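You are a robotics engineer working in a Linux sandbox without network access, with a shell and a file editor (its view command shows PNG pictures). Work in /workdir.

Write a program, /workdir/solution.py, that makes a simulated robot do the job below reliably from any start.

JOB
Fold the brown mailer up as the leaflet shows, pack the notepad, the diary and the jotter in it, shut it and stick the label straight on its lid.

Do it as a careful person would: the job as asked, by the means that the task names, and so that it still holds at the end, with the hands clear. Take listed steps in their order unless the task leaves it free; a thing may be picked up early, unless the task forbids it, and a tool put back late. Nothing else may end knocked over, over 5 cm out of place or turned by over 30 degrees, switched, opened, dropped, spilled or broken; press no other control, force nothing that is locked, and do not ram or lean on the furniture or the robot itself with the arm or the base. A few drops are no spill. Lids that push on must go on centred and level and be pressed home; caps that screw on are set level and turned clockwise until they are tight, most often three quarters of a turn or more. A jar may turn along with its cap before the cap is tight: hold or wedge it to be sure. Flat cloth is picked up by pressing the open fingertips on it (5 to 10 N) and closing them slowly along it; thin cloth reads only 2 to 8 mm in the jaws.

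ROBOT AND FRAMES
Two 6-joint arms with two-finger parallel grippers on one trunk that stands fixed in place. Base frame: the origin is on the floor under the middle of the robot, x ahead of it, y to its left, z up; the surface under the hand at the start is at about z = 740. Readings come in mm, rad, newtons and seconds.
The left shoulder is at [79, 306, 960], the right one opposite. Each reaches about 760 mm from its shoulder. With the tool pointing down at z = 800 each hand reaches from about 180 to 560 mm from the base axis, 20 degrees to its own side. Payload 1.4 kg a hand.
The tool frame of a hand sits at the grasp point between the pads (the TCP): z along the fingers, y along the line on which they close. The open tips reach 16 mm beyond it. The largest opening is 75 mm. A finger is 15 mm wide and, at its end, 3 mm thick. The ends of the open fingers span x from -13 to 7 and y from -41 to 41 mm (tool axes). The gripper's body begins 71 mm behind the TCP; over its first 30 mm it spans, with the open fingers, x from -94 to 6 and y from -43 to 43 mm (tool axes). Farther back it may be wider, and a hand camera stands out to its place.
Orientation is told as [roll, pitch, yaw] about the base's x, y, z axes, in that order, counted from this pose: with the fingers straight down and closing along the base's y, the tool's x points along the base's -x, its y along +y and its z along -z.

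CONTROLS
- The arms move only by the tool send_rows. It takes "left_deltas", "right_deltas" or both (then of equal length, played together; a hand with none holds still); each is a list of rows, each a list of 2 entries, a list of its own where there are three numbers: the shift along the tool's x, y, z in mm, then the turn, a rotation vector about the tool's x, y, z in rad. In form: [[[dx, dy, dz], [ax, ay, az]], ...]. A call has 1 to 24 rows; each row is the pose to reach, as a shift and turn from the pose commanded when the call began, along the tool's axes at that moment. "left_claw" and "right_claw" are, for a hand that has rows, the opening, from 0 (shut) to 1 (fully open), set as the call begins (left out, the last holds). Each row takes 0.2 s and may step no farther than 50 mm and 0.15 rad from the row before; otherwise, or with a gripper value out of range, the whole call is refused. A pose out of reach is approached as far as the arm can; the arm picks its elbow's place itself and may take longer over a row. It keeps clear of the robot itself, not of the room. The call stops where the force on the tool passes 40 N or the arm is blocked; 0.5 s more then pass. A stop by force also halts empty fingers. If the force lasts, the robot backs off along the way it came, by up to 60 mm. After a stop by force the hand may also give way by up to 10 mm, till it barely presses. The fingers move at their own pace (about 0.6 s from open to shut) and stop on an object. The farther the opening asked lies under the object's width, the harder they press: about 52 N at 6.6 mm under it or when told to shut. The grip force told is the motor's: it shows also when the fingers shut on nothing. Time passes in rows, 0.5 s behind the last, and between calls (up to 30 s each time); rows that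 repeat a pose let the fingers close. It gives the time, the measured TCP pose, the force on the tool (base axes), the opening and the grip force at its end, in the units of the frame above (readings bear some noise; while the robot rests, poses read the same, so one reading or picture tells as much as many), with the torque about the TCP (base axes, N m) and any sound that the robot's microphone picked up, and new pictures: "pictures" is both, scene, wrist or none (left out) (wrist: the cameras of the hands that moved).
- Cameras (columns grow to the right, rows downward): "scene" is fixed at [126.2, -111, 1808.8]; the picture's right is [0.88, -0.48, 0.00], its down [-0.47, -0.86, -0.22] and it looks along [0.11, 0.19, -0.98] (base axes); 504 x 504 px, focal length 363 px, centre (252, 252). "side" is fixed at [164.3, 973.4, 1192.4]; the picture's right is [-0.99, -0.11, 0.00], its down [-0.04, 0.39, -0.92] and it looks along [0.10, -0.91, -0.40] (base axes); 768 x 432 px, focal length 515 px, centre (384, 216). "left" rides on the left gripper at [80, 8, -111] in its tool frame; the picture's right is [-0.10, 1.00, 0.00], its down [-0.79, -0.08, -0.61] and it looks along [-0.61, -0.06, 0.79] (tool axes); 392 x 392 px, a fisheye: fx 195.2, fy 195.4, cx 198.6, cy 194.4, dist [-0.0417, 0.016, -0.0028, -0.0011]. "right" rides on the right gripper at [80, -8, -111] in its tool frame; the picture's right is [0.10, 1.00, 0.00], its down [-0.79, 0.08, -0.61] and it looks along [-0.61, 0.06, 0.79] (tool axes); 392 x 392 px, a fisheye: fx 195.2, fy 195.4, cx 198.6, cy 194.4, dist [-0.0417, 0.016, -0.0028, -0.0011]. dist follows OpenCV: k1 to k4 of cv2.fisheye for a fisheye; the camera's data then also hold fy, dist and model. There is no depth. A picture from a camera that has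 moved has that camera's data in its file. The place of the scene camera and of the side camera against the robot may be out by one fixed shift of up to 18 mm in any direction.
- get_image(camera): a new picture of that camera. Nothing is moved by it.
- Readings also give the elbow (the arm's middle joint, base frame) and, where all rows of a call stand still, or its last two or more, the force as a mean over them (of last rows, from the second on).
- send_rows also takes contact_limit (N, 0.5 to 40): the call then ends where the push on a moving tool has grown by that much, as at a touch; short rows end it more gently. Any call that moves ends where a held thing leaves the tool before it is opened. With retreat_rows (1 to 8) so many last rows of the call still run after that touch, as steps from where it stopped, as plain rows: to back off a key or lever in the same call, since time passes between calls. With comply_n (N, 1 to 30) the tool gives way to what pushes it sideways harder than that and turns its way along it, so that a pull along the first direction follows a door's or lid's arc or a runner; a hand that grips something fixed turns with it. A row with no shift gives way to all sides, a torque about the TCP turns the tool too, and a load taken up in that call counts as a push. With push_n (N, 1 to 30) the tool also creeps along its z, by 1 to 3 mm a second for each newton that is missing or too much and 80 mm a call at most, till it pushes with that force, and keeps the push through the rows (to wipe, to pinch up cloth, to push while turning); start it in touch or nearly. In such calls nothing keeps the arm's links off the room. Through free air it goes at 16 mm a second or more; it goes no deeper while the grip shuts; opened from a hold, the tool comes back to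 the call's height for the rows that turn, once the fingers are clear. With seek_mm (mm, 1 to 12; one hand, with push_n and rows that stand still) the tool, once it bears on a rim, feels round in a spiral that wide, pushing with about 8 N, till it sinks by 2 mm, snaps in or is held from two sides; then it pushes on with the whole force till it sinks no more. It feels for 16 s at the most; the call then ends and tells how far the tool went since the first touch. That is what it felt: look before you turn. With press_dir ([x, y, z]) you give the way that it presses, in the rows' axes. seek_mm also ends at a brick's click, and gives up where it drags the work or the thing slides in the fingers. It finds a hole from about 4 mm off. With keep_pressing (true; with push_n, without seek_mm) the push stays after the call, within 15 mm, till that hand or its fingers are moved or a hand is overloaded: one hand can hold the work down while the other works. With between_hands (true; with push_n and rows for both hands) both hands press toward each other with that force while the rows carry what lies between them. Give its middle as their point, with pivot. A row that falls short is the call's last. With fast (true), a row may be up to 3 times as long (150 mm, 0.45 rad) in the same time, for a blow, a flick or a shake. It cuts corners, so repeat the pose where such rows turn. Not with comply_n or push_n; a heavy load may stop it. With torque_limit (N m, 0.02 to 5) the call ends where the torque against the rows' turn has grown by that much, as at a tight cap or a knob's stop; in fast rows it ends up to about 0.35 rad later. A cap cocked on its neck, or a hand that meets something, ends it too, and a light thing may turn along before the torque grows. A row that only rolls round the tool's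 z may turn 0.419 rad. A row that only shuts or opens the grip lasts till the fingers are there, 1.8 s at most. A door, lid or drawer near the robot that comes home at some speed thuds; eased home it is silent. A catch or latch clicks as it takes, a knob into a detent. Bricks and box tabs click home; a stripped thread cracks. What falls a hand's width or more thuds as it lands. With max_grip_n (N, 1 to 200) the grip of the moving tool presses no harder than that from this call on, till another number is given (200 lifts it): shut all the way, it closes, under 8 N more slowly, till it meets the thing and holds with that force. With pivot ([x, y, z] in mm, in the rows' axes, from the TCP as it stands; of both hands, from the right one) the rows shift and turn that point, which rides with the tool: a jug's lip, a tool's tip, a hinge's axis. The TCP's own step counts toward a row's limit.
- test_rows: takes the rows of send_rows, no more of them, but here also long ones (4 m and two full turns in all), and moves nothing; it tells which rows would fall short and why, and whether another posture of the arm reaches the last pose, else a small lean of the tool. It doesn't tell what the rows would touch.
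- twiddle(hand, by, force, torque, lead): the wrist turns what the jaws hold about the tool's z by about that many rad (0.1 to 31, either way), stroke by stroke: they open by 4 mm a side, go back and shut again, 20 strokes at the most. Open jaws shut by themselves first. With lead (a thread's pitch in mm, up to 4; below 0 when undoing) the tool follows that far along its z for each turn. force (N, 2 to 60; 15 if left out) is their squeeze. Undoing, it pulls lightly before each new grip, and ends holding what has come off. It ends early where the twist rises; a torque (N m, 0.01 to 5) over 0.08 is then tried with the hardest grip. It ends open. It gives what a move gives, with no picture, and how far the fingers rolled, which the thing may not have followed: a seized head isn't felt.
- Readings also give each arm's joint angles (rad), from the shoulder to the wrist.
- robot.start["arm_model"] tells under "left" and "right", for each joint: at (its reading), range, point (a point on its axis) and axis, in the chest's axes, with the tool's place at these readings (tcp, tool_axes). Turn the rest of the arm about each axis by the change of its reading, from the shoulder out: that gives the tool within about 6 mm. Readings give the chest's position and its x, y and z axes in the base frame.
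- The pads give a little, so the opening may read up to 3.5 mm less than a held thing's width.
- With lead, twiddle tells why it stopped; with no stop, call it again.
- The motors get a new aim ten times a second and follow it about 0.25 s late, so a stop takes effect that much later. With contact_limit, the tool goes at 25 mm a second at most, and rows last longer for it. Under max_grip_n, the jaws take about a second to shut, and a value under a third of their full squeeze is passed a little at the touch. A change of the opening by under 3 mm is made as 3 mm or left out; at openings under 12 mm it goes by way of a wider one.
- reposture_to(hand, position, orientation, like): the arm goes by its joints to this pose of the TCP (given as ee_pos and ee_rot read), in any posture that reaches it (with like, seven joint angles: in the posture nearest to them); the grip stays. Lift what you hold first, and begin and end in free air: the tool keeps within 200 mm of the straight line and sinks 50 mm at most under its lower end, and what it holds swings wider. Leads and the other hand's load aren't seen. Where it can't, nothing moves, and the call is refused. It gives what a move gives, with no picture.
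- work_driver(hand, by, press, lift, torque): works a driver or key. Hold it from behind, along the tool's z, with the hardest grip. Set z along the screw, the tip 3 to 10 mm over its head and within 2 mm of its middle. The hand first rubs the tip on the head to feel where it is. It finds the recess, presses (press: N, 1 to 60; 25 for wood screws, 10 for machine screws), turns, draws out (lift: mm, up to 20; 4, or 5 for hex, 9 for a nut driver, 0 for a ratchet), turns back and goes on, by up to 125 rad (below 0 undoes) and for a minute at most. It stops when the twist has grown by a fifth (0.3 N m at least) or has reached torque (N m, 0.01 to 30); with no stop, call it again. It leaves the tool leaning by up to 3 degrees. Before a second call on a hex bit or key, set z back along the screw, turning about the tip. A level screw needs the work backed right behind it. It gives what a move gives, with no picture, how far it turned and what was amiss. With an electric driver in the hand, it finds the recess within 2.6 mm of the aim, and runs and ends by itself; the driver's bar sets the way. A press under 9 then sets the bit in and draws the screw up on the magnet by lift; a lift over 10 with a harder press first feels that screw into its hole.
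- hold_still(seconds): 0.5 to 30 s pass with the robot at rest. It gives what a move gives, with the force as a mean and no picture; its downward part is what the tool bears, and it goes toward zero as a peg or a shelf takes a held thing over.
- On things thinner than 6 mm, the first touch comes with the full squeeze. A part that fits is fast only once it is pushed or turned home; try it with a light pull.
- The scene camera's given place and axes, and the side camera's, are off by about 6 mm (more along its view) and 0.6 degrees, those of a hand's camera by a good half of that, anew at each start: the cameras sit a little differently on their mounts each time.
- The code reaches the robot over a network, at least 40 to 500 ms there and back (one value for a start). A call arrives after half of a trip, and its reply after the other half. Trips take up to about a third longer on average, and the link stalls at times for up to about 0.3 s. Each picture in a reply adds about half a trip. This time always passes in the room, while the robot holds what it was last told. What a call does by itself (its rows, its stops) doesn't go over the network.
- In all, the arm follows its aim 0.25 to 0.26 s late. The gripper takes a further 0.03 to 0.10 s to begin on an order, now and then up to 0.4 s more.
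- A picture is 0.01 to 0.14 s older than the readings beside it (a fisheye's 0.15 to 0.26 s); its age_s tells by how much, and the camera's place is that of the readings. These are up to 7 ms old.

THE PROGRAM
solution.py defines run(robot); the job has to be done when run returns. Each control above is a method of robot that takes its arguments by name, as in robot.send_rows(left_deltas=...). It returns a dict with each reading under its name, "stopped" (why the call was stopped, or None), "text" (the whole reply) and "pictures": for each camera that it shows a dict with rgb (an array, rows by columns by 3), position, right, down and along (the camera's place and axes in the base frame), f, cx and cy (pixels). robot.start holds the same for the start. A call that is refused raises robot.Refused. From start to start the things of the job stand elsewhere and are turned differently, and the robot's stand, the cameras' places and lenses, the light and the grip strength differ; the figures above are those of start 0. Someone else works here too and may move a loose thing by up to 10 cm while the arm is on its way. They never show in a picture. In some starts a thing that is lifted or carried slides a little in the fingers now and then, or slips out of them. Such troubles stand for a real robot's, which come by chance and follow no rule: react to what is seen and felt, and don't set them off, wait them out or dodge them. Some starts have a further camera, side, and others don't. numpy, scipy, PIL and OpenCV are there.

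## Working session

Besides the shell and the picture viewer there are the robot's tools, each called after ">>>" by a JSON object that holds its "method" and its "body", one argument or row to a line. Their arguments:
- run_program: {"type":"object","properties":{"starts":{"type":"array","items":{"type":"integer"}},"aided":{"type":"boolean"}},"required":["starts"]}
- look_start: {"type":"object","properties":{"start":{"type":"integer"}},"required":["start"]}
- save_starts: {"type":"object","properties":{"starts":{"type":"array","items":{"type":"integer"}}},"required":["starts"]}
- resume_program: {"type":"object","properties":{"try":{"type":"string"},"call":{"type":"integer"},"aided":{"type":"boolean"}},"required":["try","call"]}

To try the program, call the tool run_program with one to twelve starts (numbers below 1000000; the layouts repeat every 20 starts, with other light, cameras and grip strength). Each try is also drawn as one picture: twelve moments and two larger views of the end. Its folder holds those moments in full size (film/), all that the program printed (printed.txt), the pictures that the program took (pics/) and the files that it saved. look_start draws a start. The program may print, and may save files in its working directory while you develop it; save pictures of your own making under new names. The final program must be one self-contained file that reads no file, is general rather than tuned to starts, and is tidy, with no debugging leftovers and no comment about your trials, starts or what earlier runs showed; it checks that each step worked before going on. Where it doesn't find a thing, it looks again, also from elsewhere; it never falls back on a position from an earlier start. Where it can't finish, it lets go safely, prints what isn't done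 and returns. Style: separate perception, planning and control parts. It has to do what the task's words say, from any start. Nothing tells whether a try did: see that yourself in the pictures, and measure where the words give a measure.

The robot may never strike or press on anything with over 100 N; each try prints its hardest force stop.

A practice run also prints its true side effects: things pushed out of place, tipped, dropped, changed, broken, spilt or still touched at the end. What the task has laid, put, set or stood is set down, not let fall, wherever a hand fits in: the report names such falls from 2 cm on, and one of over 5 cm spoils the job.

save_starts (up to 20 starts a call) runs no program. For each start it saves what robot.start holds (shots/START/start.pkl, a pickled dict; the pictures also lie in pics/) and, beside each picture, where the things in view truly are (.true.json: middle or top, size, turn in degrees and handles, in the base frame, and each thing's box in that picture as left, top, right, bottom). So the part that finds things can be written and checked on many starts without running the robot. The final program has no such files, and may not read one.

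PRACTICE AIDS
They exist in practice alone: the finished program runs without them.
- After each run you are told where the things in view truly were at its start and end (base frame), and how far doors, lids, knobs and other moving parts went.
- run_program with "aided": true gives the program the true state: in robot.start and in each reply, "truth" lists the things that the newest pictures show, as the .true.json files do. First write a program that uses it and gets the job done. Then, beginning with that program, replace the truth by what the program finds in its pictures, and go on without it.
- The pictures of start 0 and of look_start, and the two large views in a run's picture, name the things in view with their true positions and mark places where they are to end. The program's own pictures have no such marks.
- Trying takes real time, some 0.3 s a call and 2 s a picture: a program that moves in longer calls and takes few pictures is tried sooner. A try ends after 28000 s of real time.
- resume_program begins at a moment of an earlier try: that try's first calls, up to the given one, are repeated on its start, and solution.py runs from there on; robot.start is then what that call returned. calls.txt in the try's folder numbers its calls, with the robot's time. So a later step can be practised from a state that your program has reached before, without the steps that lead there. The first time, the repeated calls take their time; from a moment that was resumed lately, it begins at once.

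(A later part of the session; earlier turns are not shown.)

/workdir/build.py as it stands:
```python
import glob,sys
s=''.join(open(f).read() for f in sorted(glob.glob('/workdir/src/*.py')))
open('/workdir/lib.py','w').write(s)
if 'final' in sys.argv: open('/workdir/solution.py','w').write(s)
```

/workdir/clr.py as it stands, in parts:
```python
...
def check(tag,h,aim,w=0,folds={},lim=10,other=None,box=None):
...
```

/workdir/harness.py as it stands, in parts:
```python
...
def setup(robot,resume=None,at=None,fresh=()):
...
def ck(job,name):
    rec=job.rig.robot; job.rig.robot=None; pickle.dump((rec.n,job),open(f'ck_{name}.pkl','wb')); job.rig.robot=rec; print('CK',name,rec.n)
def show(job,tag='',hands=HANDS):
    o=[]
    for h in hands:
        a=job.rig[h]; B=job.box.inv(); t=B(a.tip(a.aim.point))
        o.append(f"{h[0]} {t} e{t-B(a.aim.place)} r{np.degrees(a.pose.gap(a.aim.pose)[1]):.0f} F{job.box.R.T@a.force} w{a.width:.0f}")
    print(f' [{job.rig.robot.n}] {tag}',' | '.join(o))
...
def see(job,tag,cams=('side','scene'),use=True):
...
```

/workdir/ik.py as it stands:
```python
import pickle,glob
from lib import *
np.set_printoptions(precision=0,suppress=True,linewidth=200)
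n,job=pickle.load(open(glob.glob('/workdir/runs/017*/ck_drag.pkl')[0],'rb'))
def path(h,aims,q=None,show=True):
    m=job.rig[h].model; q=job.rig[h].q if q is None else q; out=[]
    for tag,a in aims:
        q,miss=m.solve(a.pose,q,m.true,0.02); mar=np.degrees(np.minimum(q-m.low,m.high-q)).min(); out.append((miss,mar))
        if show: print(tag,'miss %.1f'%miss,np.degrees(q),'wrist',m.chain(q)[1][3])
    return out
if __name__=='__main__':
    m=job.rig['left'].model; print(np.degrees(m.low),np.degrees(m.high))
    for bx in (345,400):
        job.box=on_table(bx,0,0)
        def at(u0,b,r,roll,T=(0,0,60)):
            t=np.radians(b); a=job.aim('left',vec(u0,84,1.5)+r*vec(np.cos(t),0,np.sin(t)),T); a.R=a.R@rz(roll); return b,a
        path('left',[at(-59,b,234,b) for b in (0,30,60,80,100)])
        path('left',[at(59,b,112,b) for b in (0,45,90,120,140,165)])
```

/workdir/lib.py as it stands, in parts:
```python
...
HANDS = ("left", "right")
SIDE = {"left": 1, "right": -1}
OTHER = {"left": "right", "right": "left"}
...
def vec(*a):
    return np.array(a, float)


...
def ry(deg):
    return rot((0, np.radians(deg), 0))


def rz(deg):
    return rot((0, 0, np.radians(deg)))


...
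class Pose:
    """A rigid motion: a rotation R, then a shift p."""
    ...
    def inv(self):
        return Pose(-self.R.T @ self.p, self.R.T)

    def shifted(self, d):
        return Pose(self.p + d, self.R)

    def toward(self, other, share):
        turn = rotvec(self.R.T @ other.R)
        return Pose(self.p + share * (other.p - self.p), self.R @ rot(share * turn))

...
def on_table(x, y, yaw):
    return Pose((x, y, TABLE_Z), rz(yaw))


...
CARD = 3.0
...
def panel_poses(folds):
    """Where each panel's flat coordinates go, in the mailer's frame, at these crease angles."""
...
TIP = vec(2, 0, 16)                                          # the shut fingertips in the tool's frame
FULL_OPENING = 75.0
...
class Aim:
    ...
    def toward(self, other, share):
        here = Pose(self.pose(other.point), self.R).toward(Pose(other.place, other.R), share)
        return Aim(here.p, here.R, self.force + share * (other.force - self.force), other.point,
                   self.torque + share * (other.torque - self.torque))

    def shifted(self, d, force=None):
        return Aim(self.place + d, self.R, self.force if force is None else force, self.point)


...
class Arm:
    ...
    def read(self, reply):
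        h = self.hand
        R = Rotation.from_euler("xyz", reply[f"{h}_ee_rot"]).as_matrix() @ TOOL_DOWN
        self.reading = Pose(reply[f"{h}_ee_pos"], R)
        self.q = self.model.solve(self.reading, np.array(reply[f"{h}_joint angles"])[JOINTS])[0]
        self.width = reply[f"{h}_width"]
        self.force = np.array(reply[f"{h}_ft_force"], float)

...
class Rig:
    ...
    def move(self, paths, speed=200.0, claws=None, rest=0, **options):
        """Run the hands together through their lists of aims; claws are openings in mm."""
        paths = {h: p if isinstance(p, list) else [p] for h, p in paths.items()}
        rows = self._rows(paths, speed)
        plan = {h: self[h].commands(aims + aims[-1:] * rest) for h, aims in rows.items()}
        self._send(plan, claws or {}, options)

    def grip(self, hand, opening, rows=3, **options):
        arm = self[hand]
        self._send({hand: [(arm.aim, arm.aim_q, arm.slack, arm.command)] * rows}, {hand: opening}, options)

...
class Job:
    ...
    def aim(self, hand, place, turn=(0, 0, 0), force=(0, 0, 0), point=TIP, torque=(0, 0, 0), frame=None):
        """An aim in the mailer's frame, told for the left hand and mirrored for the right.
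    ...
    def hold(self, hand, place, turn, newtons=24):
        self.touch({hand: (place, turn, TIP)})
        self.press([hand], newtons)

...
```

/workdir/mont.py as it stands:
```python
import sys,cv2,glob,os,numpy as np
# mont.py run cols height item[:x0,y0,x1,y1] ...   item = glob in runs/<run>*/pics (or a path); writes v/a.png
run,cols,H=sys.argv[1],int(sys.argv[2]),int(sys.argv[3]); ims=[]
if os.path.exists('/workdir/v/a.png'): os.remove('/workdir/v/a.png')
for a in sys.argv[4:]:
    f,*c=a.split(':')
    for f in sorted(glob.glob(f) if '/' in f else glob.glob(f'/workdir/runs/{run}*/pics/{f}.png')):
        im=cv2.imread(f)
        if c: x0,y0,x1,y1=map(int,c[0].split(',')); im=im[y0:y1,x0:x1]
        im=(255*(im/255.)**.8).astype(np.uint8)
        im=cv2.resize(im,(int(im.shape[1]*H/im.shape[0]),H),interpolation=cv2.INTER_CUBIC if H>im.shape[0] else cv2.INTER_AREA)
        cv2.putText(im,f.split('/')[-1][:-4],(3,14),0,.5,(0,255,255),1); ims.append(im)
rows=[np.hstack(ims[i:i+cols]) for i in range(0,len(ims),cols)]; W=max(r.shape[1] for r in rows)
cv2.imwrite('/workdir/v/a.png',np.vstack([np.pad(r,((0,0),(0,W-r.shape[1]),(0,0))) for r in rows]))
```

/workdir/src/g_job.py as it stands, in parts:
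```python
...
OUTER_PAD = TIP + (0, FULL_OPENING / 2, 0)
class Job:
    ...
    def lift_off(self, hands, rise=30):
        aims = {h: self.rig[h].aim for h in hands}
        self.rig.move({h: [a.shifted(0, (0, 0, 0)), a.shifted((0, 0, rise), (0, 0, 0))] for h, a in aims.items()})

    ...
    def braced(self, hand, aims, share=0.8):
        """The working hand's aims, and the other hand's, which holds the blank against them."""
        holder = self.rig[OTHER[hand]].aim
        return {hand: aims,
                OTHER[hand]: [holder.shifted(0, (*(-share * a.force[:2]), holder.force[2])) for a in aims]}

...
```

```bash
cd /workdir; cat > solution.py <<'E'
import sys
sys.path.insert(0,'/workdir')
from harness import *
@guard
def run(robot):
    job,rec=setup(robot,('032','tipped')); rig=job.rig
    A=job.aim; here=job.here; L,R='left','right'; Z=vec(0,0,1)
    B,f=see(job,'t',('side','scene'))
    back=B((59,0,0)); job.box=on_table(*(back[:2]-rz(B.yaw)[:2,0]*59),B.yaw); ph0=np.degrees(np.arcsin(-B.R[2,0]))
    def fr(f,ph=0): return job.box@Pose((59,0,0),ry(ph))@Pose((-59,0,0))@Pose((-59,0,1.5),ry(f-90))@Pose((59,0,-1.5))
    T=(-90,0,20)
    rig.move({R:[A(R,(-110,160,220),(-90,30,20)),A(R,(-59,70,85),T,frame=fr(0,ph0))]},claws={R:45}); see(job,'pre',(R,),False)
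    rig.move({R:A(R,(-59,60,34),T,frame=fr(0,ph0))},speed=80,rest=1)
    rig.grip(R,0,8,max_grip_n=30); show(job,'pinched'); see(job,'pin',(R,'side'),False)
    a=rig[L].aim; rig.move({L:[a,a.shifted(job.box.R@vec(0,75,25)),A(L,(60,260,130),(-30,10,40))]},claws={L:45},speed=120); see(job,'off',('side',),False); ck(job,'air')
    for leg in (((30,25,5),(18,52,8)),((6,80,8),(0,100,8))):
        rig.move({R:[A(R,(-59,60,34),T,(0,0,-d),frame=fr(f,ph)) for ph,f,d in leg]},speed=80,rest=1); show(job,str(leg[-1]),[R]); see(job,'f',('side',),False)
    ck(job,'front100')
    box0=job.box; goal=on_table(390,0,0); aims=[]
    for s in (0,.5,1):
        job.box=box0.toward(goal,s); aims.append(A(R,(-59,60,34+4),T,frame=fr(90)))
    rig.move({R:aims+[A(R,(-59,60,34),T,(0,0,-3),frame=fr(90))]},speed=80,rest=1); show(job,'carried',[R]); see(job,'c',('side',L))
    H=(-60,10,40)
    rig.move({L:A(L,(20,90,70),H)},claws={L:0}); job.hold(L,(25,80,3),H,22); show(job,'held')
    a=rig[R].aim.shifted(0,(0,0,0)); rig.move({R:a},claws={R:60},rest=3); rig.move({R:a.shifted((-10,0,45))}); see(job,'rel',('side',R)); ck(job,'held')
E
```

```text
(no output)
```

>>> {"method": "resume_program", "body": {
  "try": "runs/032_start15",
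  "call": 74,
  "aided": true
}}

```text
start 15: the program ran to its end; ended at 135 s after 25 calls; force stops 0; side effects: order box is still touched; picture: runs/033_start15/film.png
truly, at the start (base frame, mm): brown mailer middle [322.0, -11.0, 741.0], turned -82.0 degrees; notepad middle [342.0, 322.0, 748.0], turned -13.0 degrees; brown mailer inside top [326.0, -10.0, 743.0], turned -82.0 degrees; diary middle [472.0, 390.0, 748.0], turned 6.0 degrees; jotter middle [472.0, 270.0, 748.0], turned -127.0 degrees; label middle [506.0, -268.0, 815.0], turned -88.0 degrees; brown mailer front wall middle [235.0, -23.0, 741.0], turned to 0.0 degrees (shut 90.0, open 0.0); brown mailer left inner wall middle [295.0, 189.0, 741.0], turned to 0.0 degrees (shut 90.0, open 0.0); brown mailer right front ear middle [254.0, -153.0, 741.0], turned to -0.0 degrees (shut 90.0, open 0.0); brown mailer right outer wall middle [341.0, -147.0, 741.0], turned to 0.0 degrees (shut 90.0, open 0.0); brown mailer left wall top middle [299.0, 157.0, 741.0], turned to 0.0 degrees (shut 90.0, open 0.0); brown mailer left back ear middle [390.0, 131.0, 741.0], turned to 0.0 degrees (shut 90.0, open 0.0); brown mailer left front ear middle [219.0, 107.0, 741.0], turned to -0.0 degrees (shut 90.0, open 0.0); brown mailer back wall middle [410.0, 1.0, 741.0], turned to -0.0 degrees (shut 90.0, open 0.0); brown mailer left outer wall middle [304.0, 125.0, 741.0], turned to 0.0 degrees (shut 90.0, open 0.0); brown mailer right wall top middle [345.0, -179.0, 741.0], turned to 0.0 degrees (shut 90.0, open 0.0)
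truly, at the end (base frame, mm): brown mailer middle [381.0, -4.0, 741.0], turned -89.0 degrees; notepad middle [342.0, 322.0, 748.0], turned -13.0 degrees; brown mailer inside top [385.0, -4.0, 743.0], turned -89.0 degrees; diary middle [472.0, 390.0, 748.0], turned 6.0 degrees; jotter middle [472.0, 270.0, 748.0], turned -127.0 degrees; label middle [506.0, -268.0, 815.0], turned -88.0 degrees; brown mailer left outer wall middle [380.0, 134.0, 742.0], turned to 0.3 degrees (shut 90.0, open 0.0); brown mailer left back ear middle [456.0, 128.0, 763.0], turned to 0.0 degrees (shut 90.0, open 0.0); brown mailer left wall top middle [379.0, 166.0, 742.0], turned to -0.0 degrees (shut 90.0, open 0.0); brown mailer front wall middle [303.0, -4.0, 763.0], turned to 49.8 degrees (shut 90.0, open 0.0); brown mailer left front ear middle [303.0, 127.0, 763.0], turned to 0.0 degrees (shut 90.0, open 0.0); brown mailer right front ear middle [305.0, -136.0, 763.0], turned to 0.1 degrees (shut 90.0, open 0.0); brown mailer back wall middle [458.0, -3.0, 765.0], turned to 52.3 degrees (shut 90.0, open 0.0); brown mailer left inner wall middle [379.0, 198.0, 742.0], turned to -0.0 degrees (shut 90.0, open 0.0); brown mailer left lid wing middle [506.0, 115.0, 837.0], turned to 15.7 degrees (shut 90.0, open 0.0); brown mailer right outer wall middle [382.0, -141.0, 742.0], turned to 0.3 degrees (shut 90.0, open 0.0)
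truly, parts that move: brown mailer front wall turns from 90 (shut) to 0 (open) degrees: 0 at the start, 0 to 98.1 on the way, 49.8 at the end; brown mailer left inner wall turns from 90 (shut) to 0 (open) degrees: 0 at the start, 0 to 0 on the way, -0 at the end; brown mailer right front ear turns from 90 (shut) to 0 (open) degrees: -0 at the start, -0 to 0.1 on the way, 0.1 at the end; brown mailer right outer wall turns from 90 (shut) to 0 (open) degrees: 0 at the start, 0 to 0.5 on the way, 0.3 at the end; brown mailer left wall top turns from 90 (shut) to 0 (open) degrees: 0 at the start, 0 to 0 on the way, -0 at the end; brown mailer left back ear turns from 90 (shut) to 0 (open) degrees: 0 at the start, 0 to 0 on the way, 0 at the end; brown mailer left front ear turns from 90 (shut) to 0 (open) degrees: -0 at the start, -0 to -0 on the way, 0 at the end; brown mailer back wall turns from 90 (shut) to 0 (open) degrees: -0 at the start, -0 to 125.7 on the way, 52.3 at the end
```

```bash
cd /workdir; cat runs/033*/log.txt; python3 mont.py 033 4 300 'p*_side:100,60,520,432' 'p*_right'
```

```text
resumed at 74 off 0.4
  TRUE[76] t [352.1  -4.3  40.1] ypr [ 8.4 41.   0.1] back=54 Lw=23 | ~front=1
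  TRUE[78] pre [352.2  -4.3  40.2] ypr [ 8.3 41.   0. ] back=54 front=1 Lw=23 | ~
 [80] pinched l [175.8  81.8  15.6] e[-0.9 -0.1  1.7] r1 F[-2.1  0.8  1.8] w16 | r [-52.5 -58.5  99.2] e[ 1.1  1.5 -0.7] r0 F[-2.5 -2.5 -0.5] w3
  TRUE[82] pin [351.3  -4.3  38.5] ypr [ 8.4 39.2 -0. ] back=52 front=1 Lw=23 | ~
  TRUE[84] off [351.3  -4.1  38.9] ypr [ 8.4 39.4  0. ] front=1 | ~back=52 Lw=23
CK air 84
 [85] (18, 52, 8) r [-65.8 -61.2  62. ] e[-1.9 -1.2 -6.4] r1 F[-1.6 -0.9  3.2] w3
  TRUE[86] f [337.2  -8.2  14.8] ypr [ 8.6 13.6  0. ] back=52 front=54 | ~Lw=23
 [87] (0, 100, 8) r [-49.3 -59.8  37.7] e[4.  0.2 4.2] r1 F[-3.9 -1.6 11.1] w3
  TRUE[88] f [334.7  -9.    0.4] ypr [ 8.6  0.  -0. ] back=52 front=98 Lw=16 | ~lid=1
CK front100 88
 [89] carried r [-60.6 -60.9  38.2] e[-1.6 -0.9  4.2] r0 F[-4.9 -3.3  6.9] w3
  TRUE[91] c [380.8  -3.7   0.4] ypr [ 0.5 -0.  -0. ] back=52 front=89 | ~Lw=16 lid=1
 [95] held l [19.7 83.8  3. ] e[-3.2  3.8 -3.4] r1 F[ 0.1  1.2 19.9] w0 | r [-51.7 -56.6  38.1] e[-1.4 -0.7  4.1] r0 F[-4.4 -3.3  8.7] w3
  TRUE[99] rel [380.9  -3.7   0.6] ypr [ 0.5 -0.  -0. ] back=52 front=50 Lw=16 | ~
CK held 99
```

View /workdir/v/a.png

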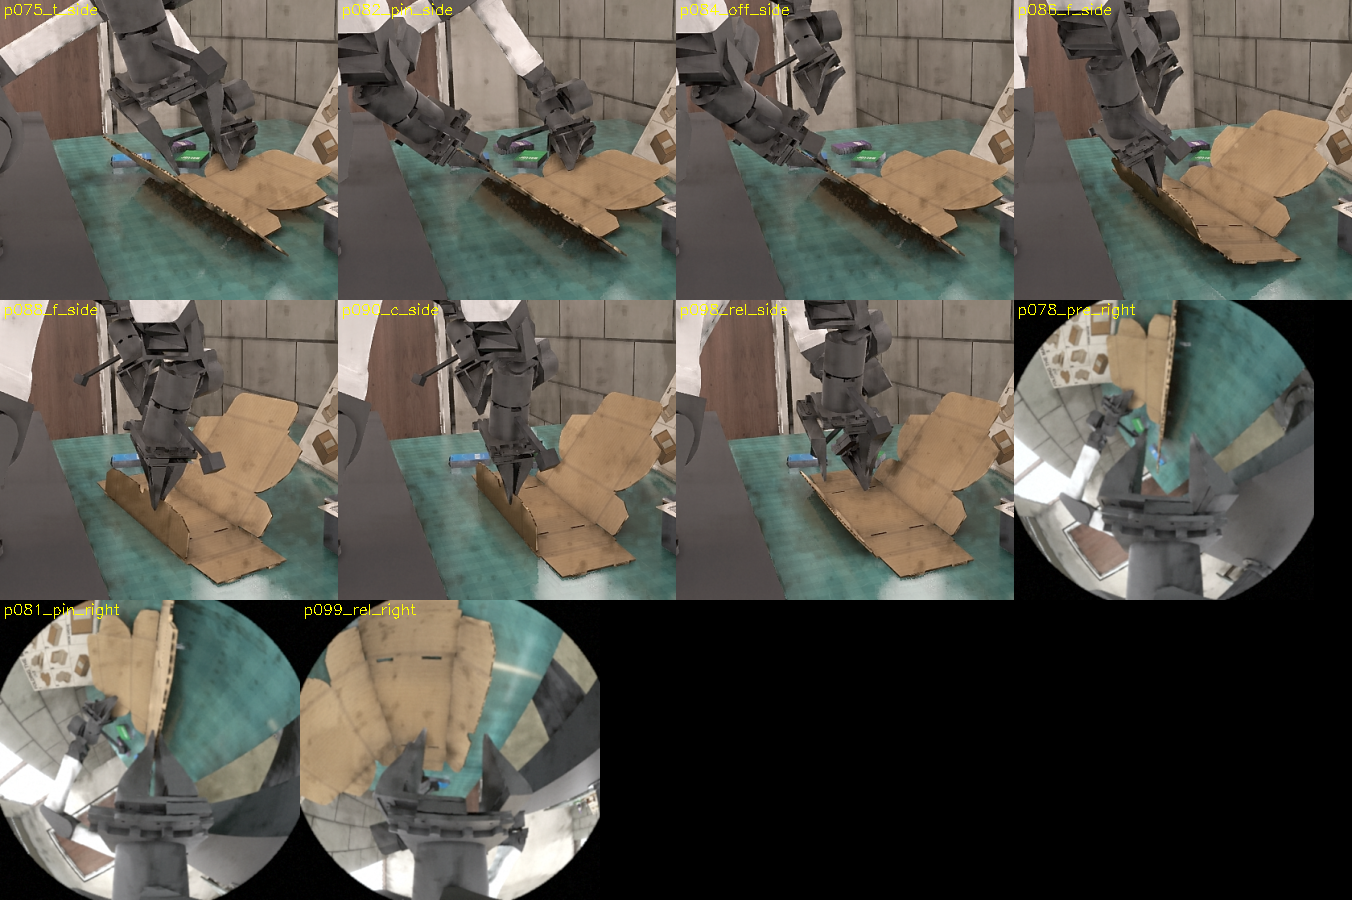

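```bash
cd /workdir
cat >> src/g_job.py <<'E'

    def tipped(self, tilt):
        """The mailer's pose when its floor is raised by tilt about the back crease."""
        return self.box @ Pose((59, 0, 0), ry(tilt)) @ Pose((-59, 0, 0))

    def wall(self, name, angle=None, tilt=0.0):
        """The frame in which the front or back wall, at this crease angle, stands upright."""
        angle = self.folds[name] if angle is None else angle
        return self.tipped(tilt) @ panel_poses({name: angle})[name] @ panel_poses({name: 90})[name].inv()

    def behind_lid(self, hand, angle, moment=0.0, inward=0.0, opening=FULL_OPENING, radius=116.0, gap=1.5):
        """The outer fingertip behind the lid while the back wall stands at this angle."""
        radial, tangent = ry(-angle)[:, 0], ry(-angle)[:, 2]
        aim = self.aim(hand, vec(59, 82, CARD / 2) + radius * radial - gap * tangent,
                       (0, 0, np.interp(angle, (125, 165), (60, 42))),
                       moment / radius * tangent - inward * radial, TIP + (0, opening / 2, 0))
        aim.R = aim.R @ rz(SIDE[hand] * min(angle, 90))
        return aim

    def fold_back_wall(self, hand):
        rig, holder = self.rig, OTHER[hand]
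        flat, held = (0, 0, 60), (-90, 30, 30)
        rig.move({hand: self.aim(hand, (185, 165, 40), flat, point=OUTER_PAD),
                  holder: self.aim(holder, (-46, 25, 50), held)}, claws={hand: FULL_OPENING, holder: 0})
        self.hold(holder, (-46, 25, CARD), held, 22)
        rig.move({hand: [self.aim(hand, place, flat, point=OUTER_PAD) for place in ((185, 160, 6), (185, 135, 5))]},
                 speed=50)
        rig.move(self.braced(hand, [self.aim(hand, (185, v, 5), flat, force, OUTER_PAD) for v, force in (
            (115, (0, -2, 1)), (98, (0, -2.5, 1.5)), (82, (0, -2.5, 1.5)))]), speed=30, rest=1)
        sweep = [self.behind_lid(hand, angle, moment, inward, radius=radius) for angle, moment, inward, radius in (
            (8, 250, 0, 125), (15, 400, 0, 123), (30, 420, 0, 120), (45, 420, 0, 118), (60, 420, 0, 116),
            (75, 420, 0, 116), (90, 400, 0, 116), (105, 380, 1, 116), (123, 360, 2.5, 116))]
        rig.move(self.braced(hand, sweep), speed=80, rest=1)
        self.note("123")
        rig.move({holder: [self.aim(holder, place, held) for place in ((-46, 25, CARD), (-56, 35, 12), (-70, 250, 25))]
                  + [self.aim(holder, (-50, 300, 130), (-90, 20, 20))]})
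        self.note("left")
        rig.move({hand: [self.behind_lid(hand, angle, 450, inward) for angle, inward in (
            (135, 3), (147, 2), (158, 1), (167, 0))]}, speed=80, rest=1)
        self.note("over")
        rig.move({hand: [self.behind_lid(hand, angle, moment, inward) for angle, moment, inward in (
            (150, 250, 1), (135, 200, 1.5), (120, 120, 1), (105, 50, 0), (90, 0, 0))]}, speed=120)
        self.note("back")
        rig.move({hand: self.behind_lid(hand, 85, opening=16)}, claws={hand: 16}, rest=3)
        rig.move({hand: [self.behind_lid(hand, angle, opening=16, gap=12) for angle in (70, 55, 40, 25, 12)]},
                 speed=100, rest=1)

    def note(self, tag):
        pass
E
python3 build.py; cat >> harness.py <<'E'
NOTE=dict(cams=('side',),on=True)
def _note(job,tag):
    if NOTE['on']: show(job,tag); keep=dict(job.folds); see(job,tag,NOTE['cams'],False); job.folds=keep
Job.note=_note
E
cat > solution.py <<'E'
import sys
sys.path.insert(0,'/workdir')
from harness import *
@guard
def run(robot):
    job,rec=setup(robot,('021','wing')); rig=job.rig
    A=job.aim; here=job.here; L,R='left','right'
    job.fold_back_wall(L)
    show(job,'tipped'); see(job,'t',('side','scene',R),False); ck(job,'tipped')
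E
```

```text
(no output)
```

>>> {"method": "resume_program", "body": {
  "try": "runs/021_start15",
  "call": 52,
  "aided": true
}}

```text
start 15: the program ran to its end; ended at 109 s after 20 calls; force stops 0; side effects: order box lid is still touched; order box left dust is still touched; picture: runs/034_start15/film.png
truly, at the start (base frame, mm): brown mailer middle [322.0, -11.0, 741.0], turned -82.0 degrees; notepad middle [342.0, 322.0, 748.0], turned -13.0 degrees; brown mailer inside top [326.0, -10.0, 743.0], turned -82.0 degrees; diary middle [472.0, 390.0, 748.0], turned 6.0 degrees; jotter middle [472.0, 270.0, 748.0], turned -127.0 degrees; label middle [506.0, -268.0, 815.0], turned -88.0 degrees; brown mailer front wall middle [235.0, -23.0, 741.0], turned to 0.0 degrees (shut 90.0, open 0.0); brown mailer left inner wall middle [295.0, 189.0, 741.0], turned to 0.0 degrees (shut 90.0, open 0.0); brown mailer right front ear middle [254.0, -153.0, 741.0], turned to -0.0 degrees (shut 90.0, open 0.0); brown mailer right outer wall middle [341.0, -147.0, 741.0], turned to 0.0 degrees (shut 90.0, open 0.0); brown mailer left wall top middle [299.0, 157.0, 741.0], turned to 0.0 degrees (shut 90.0, open 0.0); brown mailer left back ear middle [390.0, 131.0, 741.0], turned to 0.0 degrees (shut 90.0, open 0.0); brown mailer left front ear middle [219.0, 107.0, 741.0], turned to -0.0 degrees (shut 90.0, open 0.0); brown mailer back wall middle [410.0, 1.0, 741.0], turned to -0.0 degrees (shut 90.0, open 0.0); brown mailer left outer wall middle [304.0, 125.0, 741.0], turned to 0.0 degrees (shut 90.0, open 0.0); brown mailer right wall top middle [345.0, -179.0, 741.0], turned to 0.0 degrees (shut 90.0, open 0.0)
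truly, at the end (base frame, mm): brown mailer middle [384.0, -35.0, 789.0], turned -69.0 degrees; notepad middle [342.0, 322.0, 748.0], turned -13.0 degrees; brown mailer inside top [388.0, -33.0, 787.0], turned -69.0 degrees; diary middle [472.0, 390.0, 748.0], turned 6.0 degrees; jotter middle [472.0, 270.0, 748.0], turned -127.0 degrees; label middle [506.0, -268.0, 815.0], turned -88.0 degrees; brown mailer left lid wing middle [478.0, 128.0, 779.0], turned to 19.1 degrees (shut 90.0, open 0.0); brown mailer lid middle [522.0, 19.0, 772.0], turned to 4.3 degrees (shut 90.0, open 0.0); brown mailer tuck flap middle [595.0, 47.0, 797.0], turned to 1.4 degrees (shut 90.0, open 0.0); brown mailer left back ear middle [396.0, 110.0, 748.0], turned to -0.5 degrees (shut 90.0, open 0.0); brown mailer back wall middle [444.0, -11.0, 749.0], turned to 65.2 degrees (shut 90.0, open 0.0); brown mailer right front ear middle [383.0, -176.0, 858.0], turned to 0.1 degrees (shut 90.0, open 0.0); brown mailer left outer wall middle [335.0, 94.0, 789.0], turned to 0.3 degrees (shut 90.0, open 0.0); brown mailer left wall top middle [323.0, 124.0, 789.0], turned to 0.0 degrees (shut 90.0, open 0.0); brown mailer right inner wall middle [453.0, -224.0, 786.0], turned to -2.6 degrees (shut 90.0, open 0.0); brown mailer right lid wing middle [566.0, -91.0, 773.0], turned to 0.2 degrees (shut 90.0, open 0.0)
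truly, parts that move: brown mailer front wall turns from 90 (shut) to 0 (open) degrees: 0 at the start, 0 to 1.4 on the way, 1 at the end; brown mailer left inner wall turns from 90 (shut) to 0 (open) degrees: 0 at the start, 0 to 0 on the way, 0 at the end; brown mailer right front ear turns from 90 (shut) to 0 (open) degrees: -0 at the start, -0 to 0.1 on the way, 0.1 at the end; brown mailer right outer wall turns from 90 (shut) to 0 (open) degrees: 0 at the start, 0 to 0.5 on the way, 0.5 at the end; brown mailer left wall top turns from 90 (shut) to 0 (open) degrees: 0 at the start, 0 to 0 on the way, 0 at the end; brown mailer left back ear turns from 90 (shut) to 0 (open) degrees: 0 at the start, -9.8 to 0 on the way, -0.5 at the end; brown mailer left front ear turns from 90 (shut) to 0 (open) degrees: -0 at the start, -0 to 0.2 on the way, 0.2 at the end; brown mailer back wall turns from 90 (shut) to 0 (open) degrees: -0 at the start, -0 to 141.6 on the way, 65.2 at the end
```

```bash
cd /workdir; cat runs/034*/log.txt; python3 mont.py 034 3 330 'p*_side:60,30,560,432' 'p*_right'
```

```text
resumed at 52 off 0.2
 [60] 123 l [-8.3 89.1 89. ] e[ -5.4   7.1 -10.6] r3 F[ 4.4 -0.2 -0.7] w75 | r [-45.1 -28.2   0.9] e[-1.  -5.3 -3.2] r2 F[-0.9 -1.9 16.8] w0
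  TRUE[61] 123 [347.7  -0.8   0.6] ypr [ 3.5 -0.1  0. ] back=127 front=1 Lw=16 lid=6 | ~
 [62] left l [-8.9 89.1 88.8] e[ -6.    7.1 -10.8] r3 F[3.  0.5 0.2] w75 | r [ -50.6 -299.2  130.4] e[-0.6  0.8  0.4] r0 F[ 0.2  1.6 -3.4] w0
  TRUE[63] left [345.6  -0.3   0.5] ypr [ 4.1 -0.1  0. ] back=126 front=1 Lw=16 lid=5 | ~
 [64] over l [-35.7  64.5  50.2] e[ 18.  -17.5  21.1] r7 F[-1.4  3.4 12.6] w75 | r [ -50.7 -299.9  131.3] e[-0.7  0.1  1.3] r0 F[-0.1  1.  -2.4] w0
  TRUE[65] over [330.2 -23.6   0.5] ypr [12.2  0.   0. ] back=142 front=1 Lbe=-10 Lw=16 lid=7 | ~
 [66] back l [ 59.1  83.  115. ] e[-1.4  1.  -2.5] r0 F[-2.2 -0.4  0. ] w75 | r [ -50.4 -300.1  131.6] e[-0.4 -0.1  1.6] r0 F[-0.3  1.  -2.1] w0
  TRUE[67] back [296.  -18.7   0.7] ypr [22.8  0.1  0. ] back=76 Lw=16 lid=1 | ~
 [69] tipped l [168.4  77.9  23.4] e[-6.6 -4.1  9.6] r3 F[0.  0.4 0.7] w17 | r [ -50.2 -300.5  132.1] e[-0.2 -0.5  2.1] r1 F[ 0.1  0.7 -1. ] w0
  TRUE[72] t [383.3 -35.   48.7] ypr [21.1 52.4 -0.1] back=65 Lw=19 lid=4 Ri=-3 tuck=1 | ~front=1 Ro=-3 Rt=2
CK tipped 72
```

View /workdir/v/a.png

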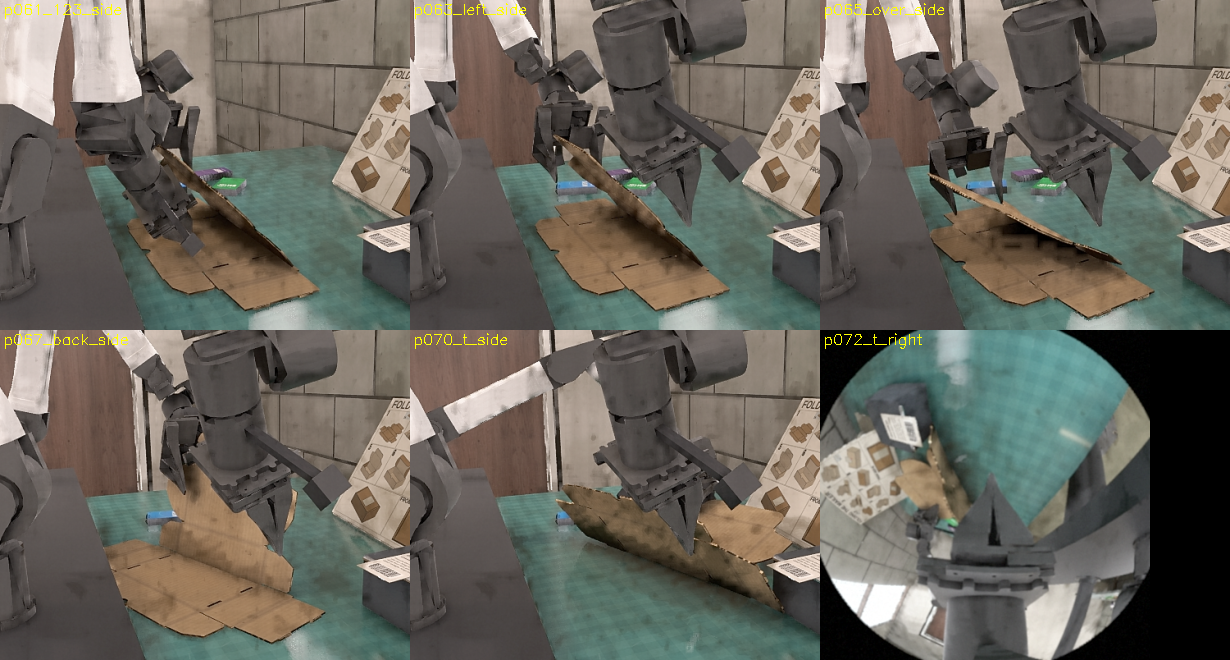

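```bash
cd /workdir; python3 - <<'E'
s=open('src/g_job.py').read()
a=s.index("    def behind_lid"); b=s.index("    def note")
s=s[:a]+'''    def on_lid(self, hand, angle, radius, v, turn, moment=0.0, inward=0.0, gap=1.5, point=TIP):
        """A fingertip on the lid's outer face while the back wall stands at this angle."""
        radial, tangent = ry(-angle)[:, 0], ry(-angle)[:, 2]
        return self.aim(hand, vec(59, v, CARD / 2) + radius * radial - gap * tangent, turn,
                        moment / radius * tangent - inward * radial, point)

    def fold_back_wall(self, hand):
        rig, holder = self.rig, OTHER[hand]
        flat, held = (0, 0, 60), (-90, 30, 30)
        rig.move({hand: self.aim(hand, (185, 165, 40), flat, point=OUTER_PAD),
                  holder: self.aim(holder, (-46, 25, 50), held)}, claws={hand: FULL_OPENING, holder: 0})
        self.hold(holder, (-46, 25, CARD), held, 22)
        rig.move({hand: [self.aim(hand, place, flat, point=OUTER_PAD) for place in ((185, 160, 6), (185, 135, 5))]},
                 speed=50)
        rig.move(self.braced(hand, [self.aim(hand, (185, v, 5), flat, force, OUTER_PAD) for v, force in (
            (115, (0, -2, 1)), (98, (0, -2.5, 1.5)), (82, (0, -2.5, 1.5)))]), speed=30, rest=1)
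        sweep = []
        for angle, radius, moment, inward in ((8, 125, 250, 0), (15, 123, 400, 0), (30, 120, 420, 0), (45, 118, 420, 0),
                                              (60, 116, 420, 0), (75, 116, 420, 0), (90, 116, 400, 0),
                                              (105, 116, 380, 1), (123, 116, 360, 2.5)):
            sweep.append(self.on_lid(hand, angle, radius, 82, flat, moment, inward, point=OUTER_PAD))
            sweep[-1].R = sweep[-1].R @ rz(SIDE[hand] * min(angle, 90))
        rig.move(self.braced(hand, sweep), speed=80, rest=1)
        above = (-90, 0, 15)
        rig.move({holder: [self.aim(holder, place, held) for place in ((-46, 25, CARD), (-56, 35, 12), (-70, 230, 25))]
                  + [self.aim(holder, (0, 230, 130), (-90, 10, 20)),
                     self.on_lid(holder, 127, 95, 40, above, gap=35)]})
        rig.move({holder: [self.on_lid(holder, 127, 90, 40, above, gap=4),
                           self.on_lid(holder, 133, 90, 40, above, 400, 3.5, gap=4)]}, speed=50, rest=1)
        self.note("landed")
        aim = rig[hand].aim
        rig.move({hand: [aim.shifted(self.box.R @ (4, 0, 4), (0, 0, 0)),
                         aim.shifted(self.box.R @ (4, 110 * SIDE[hand], 25), (0, 0, 0))]})
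        self.note("left")
        rig.move({holder: [self.on_lid(holder, angle, 90, 40, above, 480, inward, gap=3) for angle, inward in (
            (145, 2.5), (158, 1.5), (172, 0))], hand: self.aim(hand, (-25, 230, 175), (-90, 25, 35))},
            speed=80, rest=1, claws={hand: 0})
        self.note("over")
        rig.move({holder: [self.on_lid(holder, angle, 90, 40, above, moment, inward, gap=3) for angle, moment, inward in (
            (155, 250, 1), (140, 200, 1.5), (125, 120, 1.5))] + [self.aim(holder, place, above) for place in (
                (70, 40, 110), (135, 60, 150), (120, 240, 190))]})
        self.note("back")
        rig.move({hand: [self.aim(hand, (-25, 60, 175), (-90, 25, 35))]
                  + [self.on_lid(hand, angle, 175, 60, (-90, 25, 35), gap=-4) for angle in (90, 72, 55, 40, 25)]},
                 speed=120, rest=1)

'''+s[b:]
open('src/g_job.py','w').write(s)
E
python3 build.py
cat > t13.py <<'E'
from clr import *
A=job.aim; L,R=HANDS
job.box=on_table(345,0,4); ab_=(-90,0,15)
a=job.on_lid(L,127,116,82,(0,0,60),point=OUTER_PAD); a.R=a.R@rz(90); o=check('L',L,a,75,{'back':127,'lid':6})
for p,t in (((-70,230,25),(-90,30,30)),((0,230,130),(-90,10,20)),((20,130,110),(-90,5,18))): check(str(p),R,A(R,p,t),0,{'back':127,'lid':6},other=o)
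for b in (127,145,172): check(str(b),R,job.on_lid(R,b,90,40,ab_,gap=4),0,{'back':b,'lid':4},other=o if b<130 else None)
for p,b in (((70,40,110),100),((135,60,150),88),((120,240,190),88)): check(str(p),R,A(R,p,ab_),0,{'back':b})
for b in (90,55,25):
    B=job.tipped(max(0,78-b)); check(str(b),L,job.on_lid(L,b,175,60,(-90,25,35),gap=-4),0,{'back':max(b,78)},box=B)
E
python3 t13.py
```

```text
L l  J3:24 f+/lid:9 f+/Lw:9 f-/tuck:3
(-70, 230, 25) r  J3:2 
(0, 230, 130) r  J6:36 
(20, 130, 110) r  J4:43 
127 r  J4:42 f+/lid:8
145 r  J4:48 
172 r  J4:58 
(70, 40, 110) r  J4:27 plate/tuck:1
(135, 60, 150) r  J4:4 
(120, 240, 190) r  J4:4 
90 l  J3:52 f+/tuck:2 f-/tuck:8
55 l  J6:64 f+/tuck:9
25 l  J6:61 
```

```bash
cd /workdir; sed -i 's/(-70, 230, 25))\]/(-55, 205, 25))]/; s/(70, 40, 110), (135, 60, 150), (120, 240, 190))/(70, 40, 100), (125, 60, 120), (115, 230, 130))/' src/g_job.py; python3 build.py
```

```text
(no output)
```

>>> {"method": "resume_program", "body": {
  "try": "runs/021_start15",
  "call": 52,
  "aided": true
}}

```text
start 15: the program ran to its end; ended at 114 s after 21 calls; force stops 0; side effects: none; picture: runs/035_start15/film.png
truly, at the start (base frame, mm): brown mailer middle [322.0, -11.0, 741.0], turned -82.0 degrees; notepad middle [342.0, 322.0, 748.0], turned -13.0 degrees; brown mailer inside top [326.0, -10.0, 743.0], turned -82.0 degrees; diary middle [472.0, 390.0, 748.0], turned 6.0 degrees; jotter middle [472.0, 270.0, 748.0], turned -127.0 degrees; label middle [506.0, -268.0, 815.0], turned -88.0 degrees; brown mailer front wall middle [235.0, -23.0, 741.0], turned to 0.0 degrees (shut 90.0, open 0.0); brown mailer left inner wall middle [295.0, 189.0, 741.0], turned to 0.0 degrees (shut 90.0, open 0.0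); brown mailer right front ear middle [254.0, -153.0, 741.0], turned to -0.0 degrees (shut 90.0, open 0.0); brown mailer right outer wall middle [341.0, -147.0, 741.0], turned to 0.0 degrees (shut 90.0, open 0.0); brown mailer left wall top middle [299.0, 157.0, 741.0], turned to 0.0 degrees (shut 90.0, open 0.0); brown mailer left back ear middle [390.0, 131.0, 741.0], turned to 0.0 degrees (shut 90.0, open 0.0); brown mailer left front ear middle [219.0, 107.0, 741.0], turned to -0.0 degrees (shut 90.0, open 0.0); brown mailer back wall middle [410.0, 1.0, 741.0], turned to -0.0 degrees (shut 90.0, open 0.0); brown mailer left outer wall middle [304.0, 125.0, 741.0], turned to 0.0 degrees (shut 90.0, open 0.0); brown mailer right wall top middle [345.0, -179.0, 741.0], turned to 0.0 degrees (shut 90.0, open 0.0)
truly, at the end (base frame, mm): brown mailer middle [207.0, -12.0, 741.0], turned -85.0 degrees; notepad middle [342.0, 322.0, 748.0], turned -13.0 degrees; brown mailer inside top [211.0, -12.0, 743.0], turned -85.0 degrees; diary middle [472.0, 390.0, 748.0], turned 6.0 degrees; jotter middle [472.0, 270.0, 748.0], turned -127.0 degrees; label middle [506.0, -268.0, 815.0], turned -88.0 degrees; label feeder middle [544.0, -267.0, 777.0], turned -88.0 degrees; brown mailer right lid wing middle [335.0, -120.0, 842.0], turned to 0.2 degrees (shut 90.0, open 0.0); brown mailer tuck flap middle [366.0, 1.0, 913.0], turned to 0.1 degrees (shut 90.0, open 0.0); leaflet middle [779.0, -4.0, 873.0], turned -97.0 degrees; brown mailer right back ear middle [291.0, -137.0, 766.0], turned to 0.1 degrees (shut 90.0, open 0.0); brown mailer lid middle [324.0, -2.0, 841.0], turned to -0.3 degrees (shut 90.0, open 0.0); brown mailer left lid wing middle [309.0, 114.0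, 845.0], turned to 16.0 degrees (shut 90.0, open 0.0); brown mailer right inner wall middle [225.0, -213.0, 742.0], turned to -0.0 degrees (shut 90.0, open 0.0); brown mailer back wall middle [281.0, -6.0, 767.0], turned to 60.0 degrees (shut 90.0, open 0.0); brown mailer left back ear middle [269.0, 124.0, 765.0], turned to 0.0 degrees (shut 90.0, open 0.0)
truly, parts that move: brown mailer front wall turns from 90 (shut) to 0 (open) degrees: 0 at the start, 0 to 1.4 on the way, 1 at the end; brown mailer left inner wall turns from 90 (shut) to 0 (open) degrees: 0 at the start, 0 to 0 on the way, 0 at the end; brown mailer right front ear turns from 90 (shut) to 0 (open) degrees: -0 at the start, -0 to 0.1 on the way, 0.1 at the end; brown mailer right outer wall turns from 90 (shut) to 0 (open) degrees: 0 at the start, 0 to 0.5 on the way, 0 at the end; brown mailer left wall top turns from 90 (shut) to 0 (open) degrees: 0 at the start, 0 to 0 on the way, 0 at the end; brown mailer left back ear turns from 90 (shut) to 0 (open) degrees: 0 at the start, 0 to 0 on the way, 0 at the end; brown mailer left front ear turns from 90 (shut) to 0 (open) degrees: -0 at the start, -0 to -0 on the way, 0 at the end; brown mailer back wall turns from 90 (shut) to 0 (open) degrees: -0 at the start, -0 to 126.7 on the way, 60 at the end
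```

```bash
cd /workdir; cat runs/035*/log.txt; python3 mont.py 035 3 330 'p*_side:60,30,560,432' 'p*_right'
```

```text
resumed at 52 off 0.2
 [62] landed l [-15.9  89.9  86.1] e[-13.    7.9 -13.5] r4 F[ 2.9  0.3 -0.6] w75 | r [ -3.8 -43.6  62.2] e[-4.3 -3.6 -7.8] r1 F[3.2 1.  0.1] w0
  TRUE[63] landed [309.9  -4.9   0.7] ypr [ 3.4 -0.   0. ] back=115 Lw=16 lid=2 | ~front=1
 [64] left l [ -0.4 193.6 121.2] e[-1.5  1.6 -3.4] r1 F[-1.3 -2.1 -1.5] w75 | r [ -4.1 -43.6  62. ] e[-4.6 -3.6 -8. ] r1 F[2.3 0.1 0.9] w0
  TRUE[65] left [279.3  -6.5   0.6] ypr [ 2.3  0.  -0. ] back=101 Lw=16 lid=3 | ~
 [66] over l [-24.4 229.7 176.4] e[ 0.6 -0.3  1.4] r1 F[2.1 2.9 0.8] w0 | r [-41.2 -48.1   5.2] e[-11.5  -8.1 -11.8] r3 F[1.  0.7 2. ] w0
  TRUE[67] over [211.3 -12.3   3.2] ypr [ 5.9 -9.  -0.9] back=82 front=1 Lw=16 lid=2 | ~
 [68] back l [-24.6 229.6 176.2] e[ 0.4 -0.4  1.2] r1 F[1.4 1.5 0.6] w0 | r [ 112.6 -231.7  128.9] e[-2.4 -1.7 -1.1] r0 F[-2.5 -0.2 -0.3] w0
  TRUE[69] back [205.5 -13.2   0.5] ypr [6.2 0.  0.1] Lw=16 lid=1 | ~back=69
 [70] tipped l [215.3  61.3  79. ] e[-0.6  1.3 -0.1] r0 F[-3.9  1.7  1.6] w0 | r [ 111.9 -231.7  129.1] e[-3.1 -1.7 -0.9] r0 F[-0.2  0.5 -1.1] w0
  TRUE[73] t [207.5 -12.5   0.5] ypr [ 5.  0. -0.] back=60 Lw=16 | ~Ro=-3 Rt=8
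CK tipped 73
```

View /workdir/v/a.png

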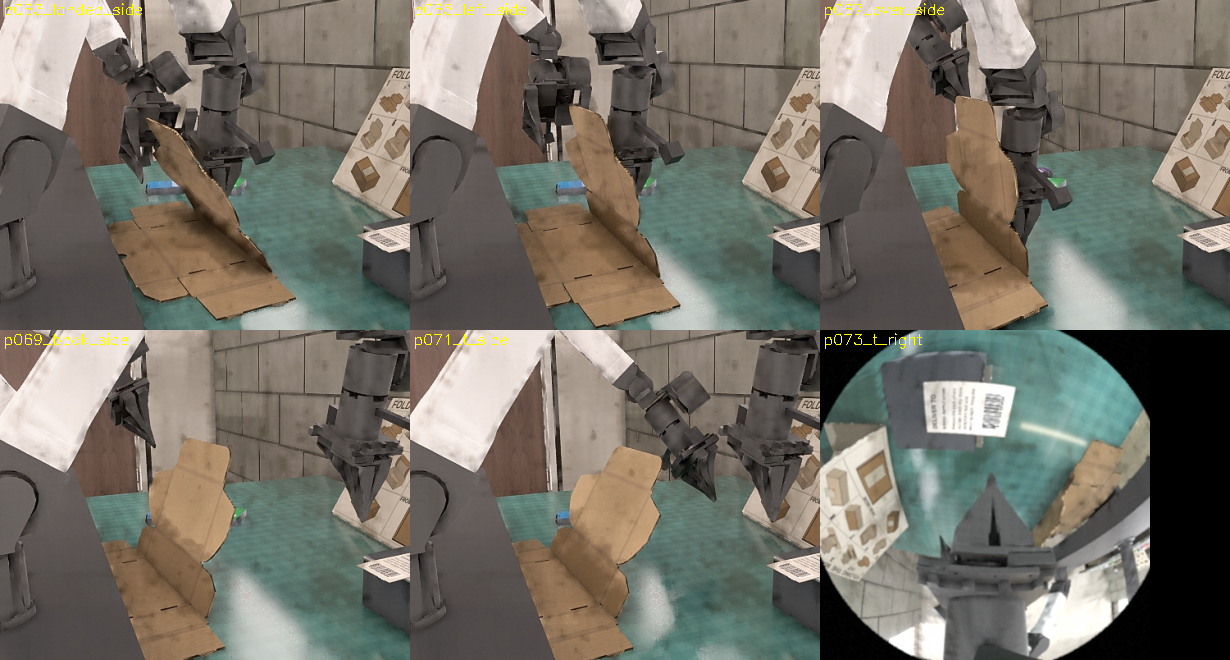

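```bash
cd /workdir
python3 - <<'E'
s=open('src/g_job.py').read()
a=s.index("    def fold_back_wall"); b=s.index("    def note")
s=s[:a]+'''    def raise_back_wall(self, hand):
        rig, holder = self.rig, OTHER[hand]
        flat, held = (0, 0, 60), (-90, 25, 25)
        rig.move({hand: self.aim(hand, (185, 165, 40), flat, point=OUTER_PAD),
                  holder: self.aim(holder, (-42, 0, 50), held)}, claws={hand: FULL_OPENING, holder: 0})
        self.hold(holder, (-42, 0, CARD), held, 22)
        rig.move({hand: [self.aim(hand, place, flat, point=OUTER_PAD) for place in ((185, 160, 6), (185, 135, 5))]},
                 speed=50)
        rig.move(self.braced(hand, [self.aim(hand, (185, v, 5), flat, force, OUTER_PAD) for v, force in (
            (115, (0, -2, 1)), (98, (0, -2.5, 1.5)), (82, (0, -2.5, 1.5)))]), speed=30, rest=1)
        sweep = []
        for angle, radius, moment, v in ((8, 125, 250, 82), (15, 123, 400, 82), (30, 120, 420, 82), (45, 118, 420, 82),
                                         (60, 116, 420, 82), (75, 116, 420, 82), (90, 116, 400, 82), (107, 116, 380, 82),
                                         (90, 120, 200, 82), (70, 124, 50, 82), (50, 128, 0, 82), (42, 128, 0, 175)):
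            sweep.append(self.on_lid(hand, angle, radius, v, flat, moment, point=OUTER_PAD))
            sweep[-1].R = sweep[-1].R @ rz(SIDE[hand] * min(angle, 90))
        rig.move(self.braced(hand, sweep), speed=100, rest=1)

    def overfold_back_wall(self, hand):
        rig, holder = self.rig, OTHER[hand]
        self.lift_off([holder], 30)
        rig.move({hand: self.on_lid(hand, 35, 130, 175, (0, 0, 65)),
                  holder: [self.aim(holder, (-45, 150, 50), (-45, 15, 15)), self.aim(holder, (-10, 202, 40))]},
                 claws={hand: 0, holder: 45})
        self.hold(holder, (-10, 202, CARD), (0, 0, 0), 22)
        sweep = [self.on_lid(hand, angle, radius, 72, (np.interp(angle, (70, 170), (0, -60)), 0,
                                                       np.interp(angle, (70, 170), (65, 35))), moment, inward, gap=4)
                 for angle, radius, moment, inward in (
                     (38, 130, 0, 0), (55, 130, 50, 0), (70, 128, 150, 1), (85, 126, 250, 1.5), (100, 124, 330, 2),
                     (115, 120, 380, 2), (130, 116, 400, 2), (145, 112, 440, 1.5), (160, 108, 470, 1), (174, 104, 500, 0))]
        rig.move(self.braced(hand, sweep), speed=100, rest=1)
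        self.note("over")
        back = [a.shifted(0, 0.4 * a.force) for a in sweep[-2:3:-1]] + [a.shifted(0, (0, 0, 0)) for a in sweep[3:1:-1]]
        rig.move(self.braced(hand, back + [back[-1].shifted(self.box.R @ (0, 100 * SIDE[hand], 10))]))
        self.note("back")

    def tip_back(self, hand):
        rig, turn = self.rig, (-90, 25, 35)
        self.lift_off([OTHER[hand]], 60)
        rig.move({hand: [self.aim(hand, (60, 200, 160), (-45, 10, 45)), self.aim(hand, (0, 170, 175), turn),
                         self.aim(hand, (10, 60, 175), turn)],
                  OTHER[hand]: self.aim(OTHER[hand], (-50, 260, 170), (-90, 20, 15))})
        rig.move({hand: [self.on_lid(hand, angle, 175, 60, turn, gap=-4) for angle in (90, 72, 55, 40, 25)]},
                 speed=120, rest=1)

'''+s[b:]
open('src/g_job.py','w').write(s)
E
python3 build.py
cat > t13.py <<'E'
from clr import *
A=job.aim; L,R=HANDS
job.box=on_table(345,0,4)
check('hold',R,A(R,(-42,0,3),(-90,25,25)),0,{'back':112,'lid':6})
for b,r in ((38,130),(55,130),(70,128),(100,124),(130,116),(150,110),(174,104)):
    F={'back':max(b,55),'lid':4,'left wing':16}
    o=check(' h',R,A(R,(-10,202,3)),45,F)
    check(str(b),L,job.on_lid(L,b,r,72,(np.interp(b,(70,170),(0,-60)),0,np.interp(b,(70,170),(65,35))),gap=4),0,F,other=o)
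E
python3 t13.py | sed 's/f.\/Ri:[-0-9]*//g'
cat > solution.py <<'E'
import sys
sys.path.insert(0,'/workdir')
from harness import *
@guard
def run(robot):
    job,rec=setup(robot,('021','wing')); rig=job.rig
    A=job.aim; here=job.here; L,R='left','right'
    job.raise_back_wall(L); job.note('raised'); ck(job,'raised')
    job.overfold_back_wall(L); ck(job,'over')
    job.tip_back(L)
    show(job,'tipped'); see(job,'t',('side','scene',R),False); ck(job,'tipped')
E
```

```text
hold r  J3:40 f+/floor:7 f+/front:9 f-/floor:10 j5/tuck:10
 h r  J4:51 
38 l  J5:24 
 h r  J4:51 
55 l  J5:24 f+/lid:-1 f+/Lw:-1 f-/lid:-1 f-/Lw:-1 plate/Lw:10
 h r  J4:51 
70 l  J5:24 f+/lid:1 f+/Lw:1 f-/lid:-1 f-/Lw:-1
 h r  J4:51 f+/Rbe:9
100 l  J5:34 f+/lid:6 f+/Lw:8 f-/lid:6 f-/Lw:8
 h r  J4:51 f+/Rbe:7 f+/Rw:8
130 l  J5:45 
 h r  J4:51 
150 l  J3:43 
 h r  J4:51 
174 l  J3:41 
```

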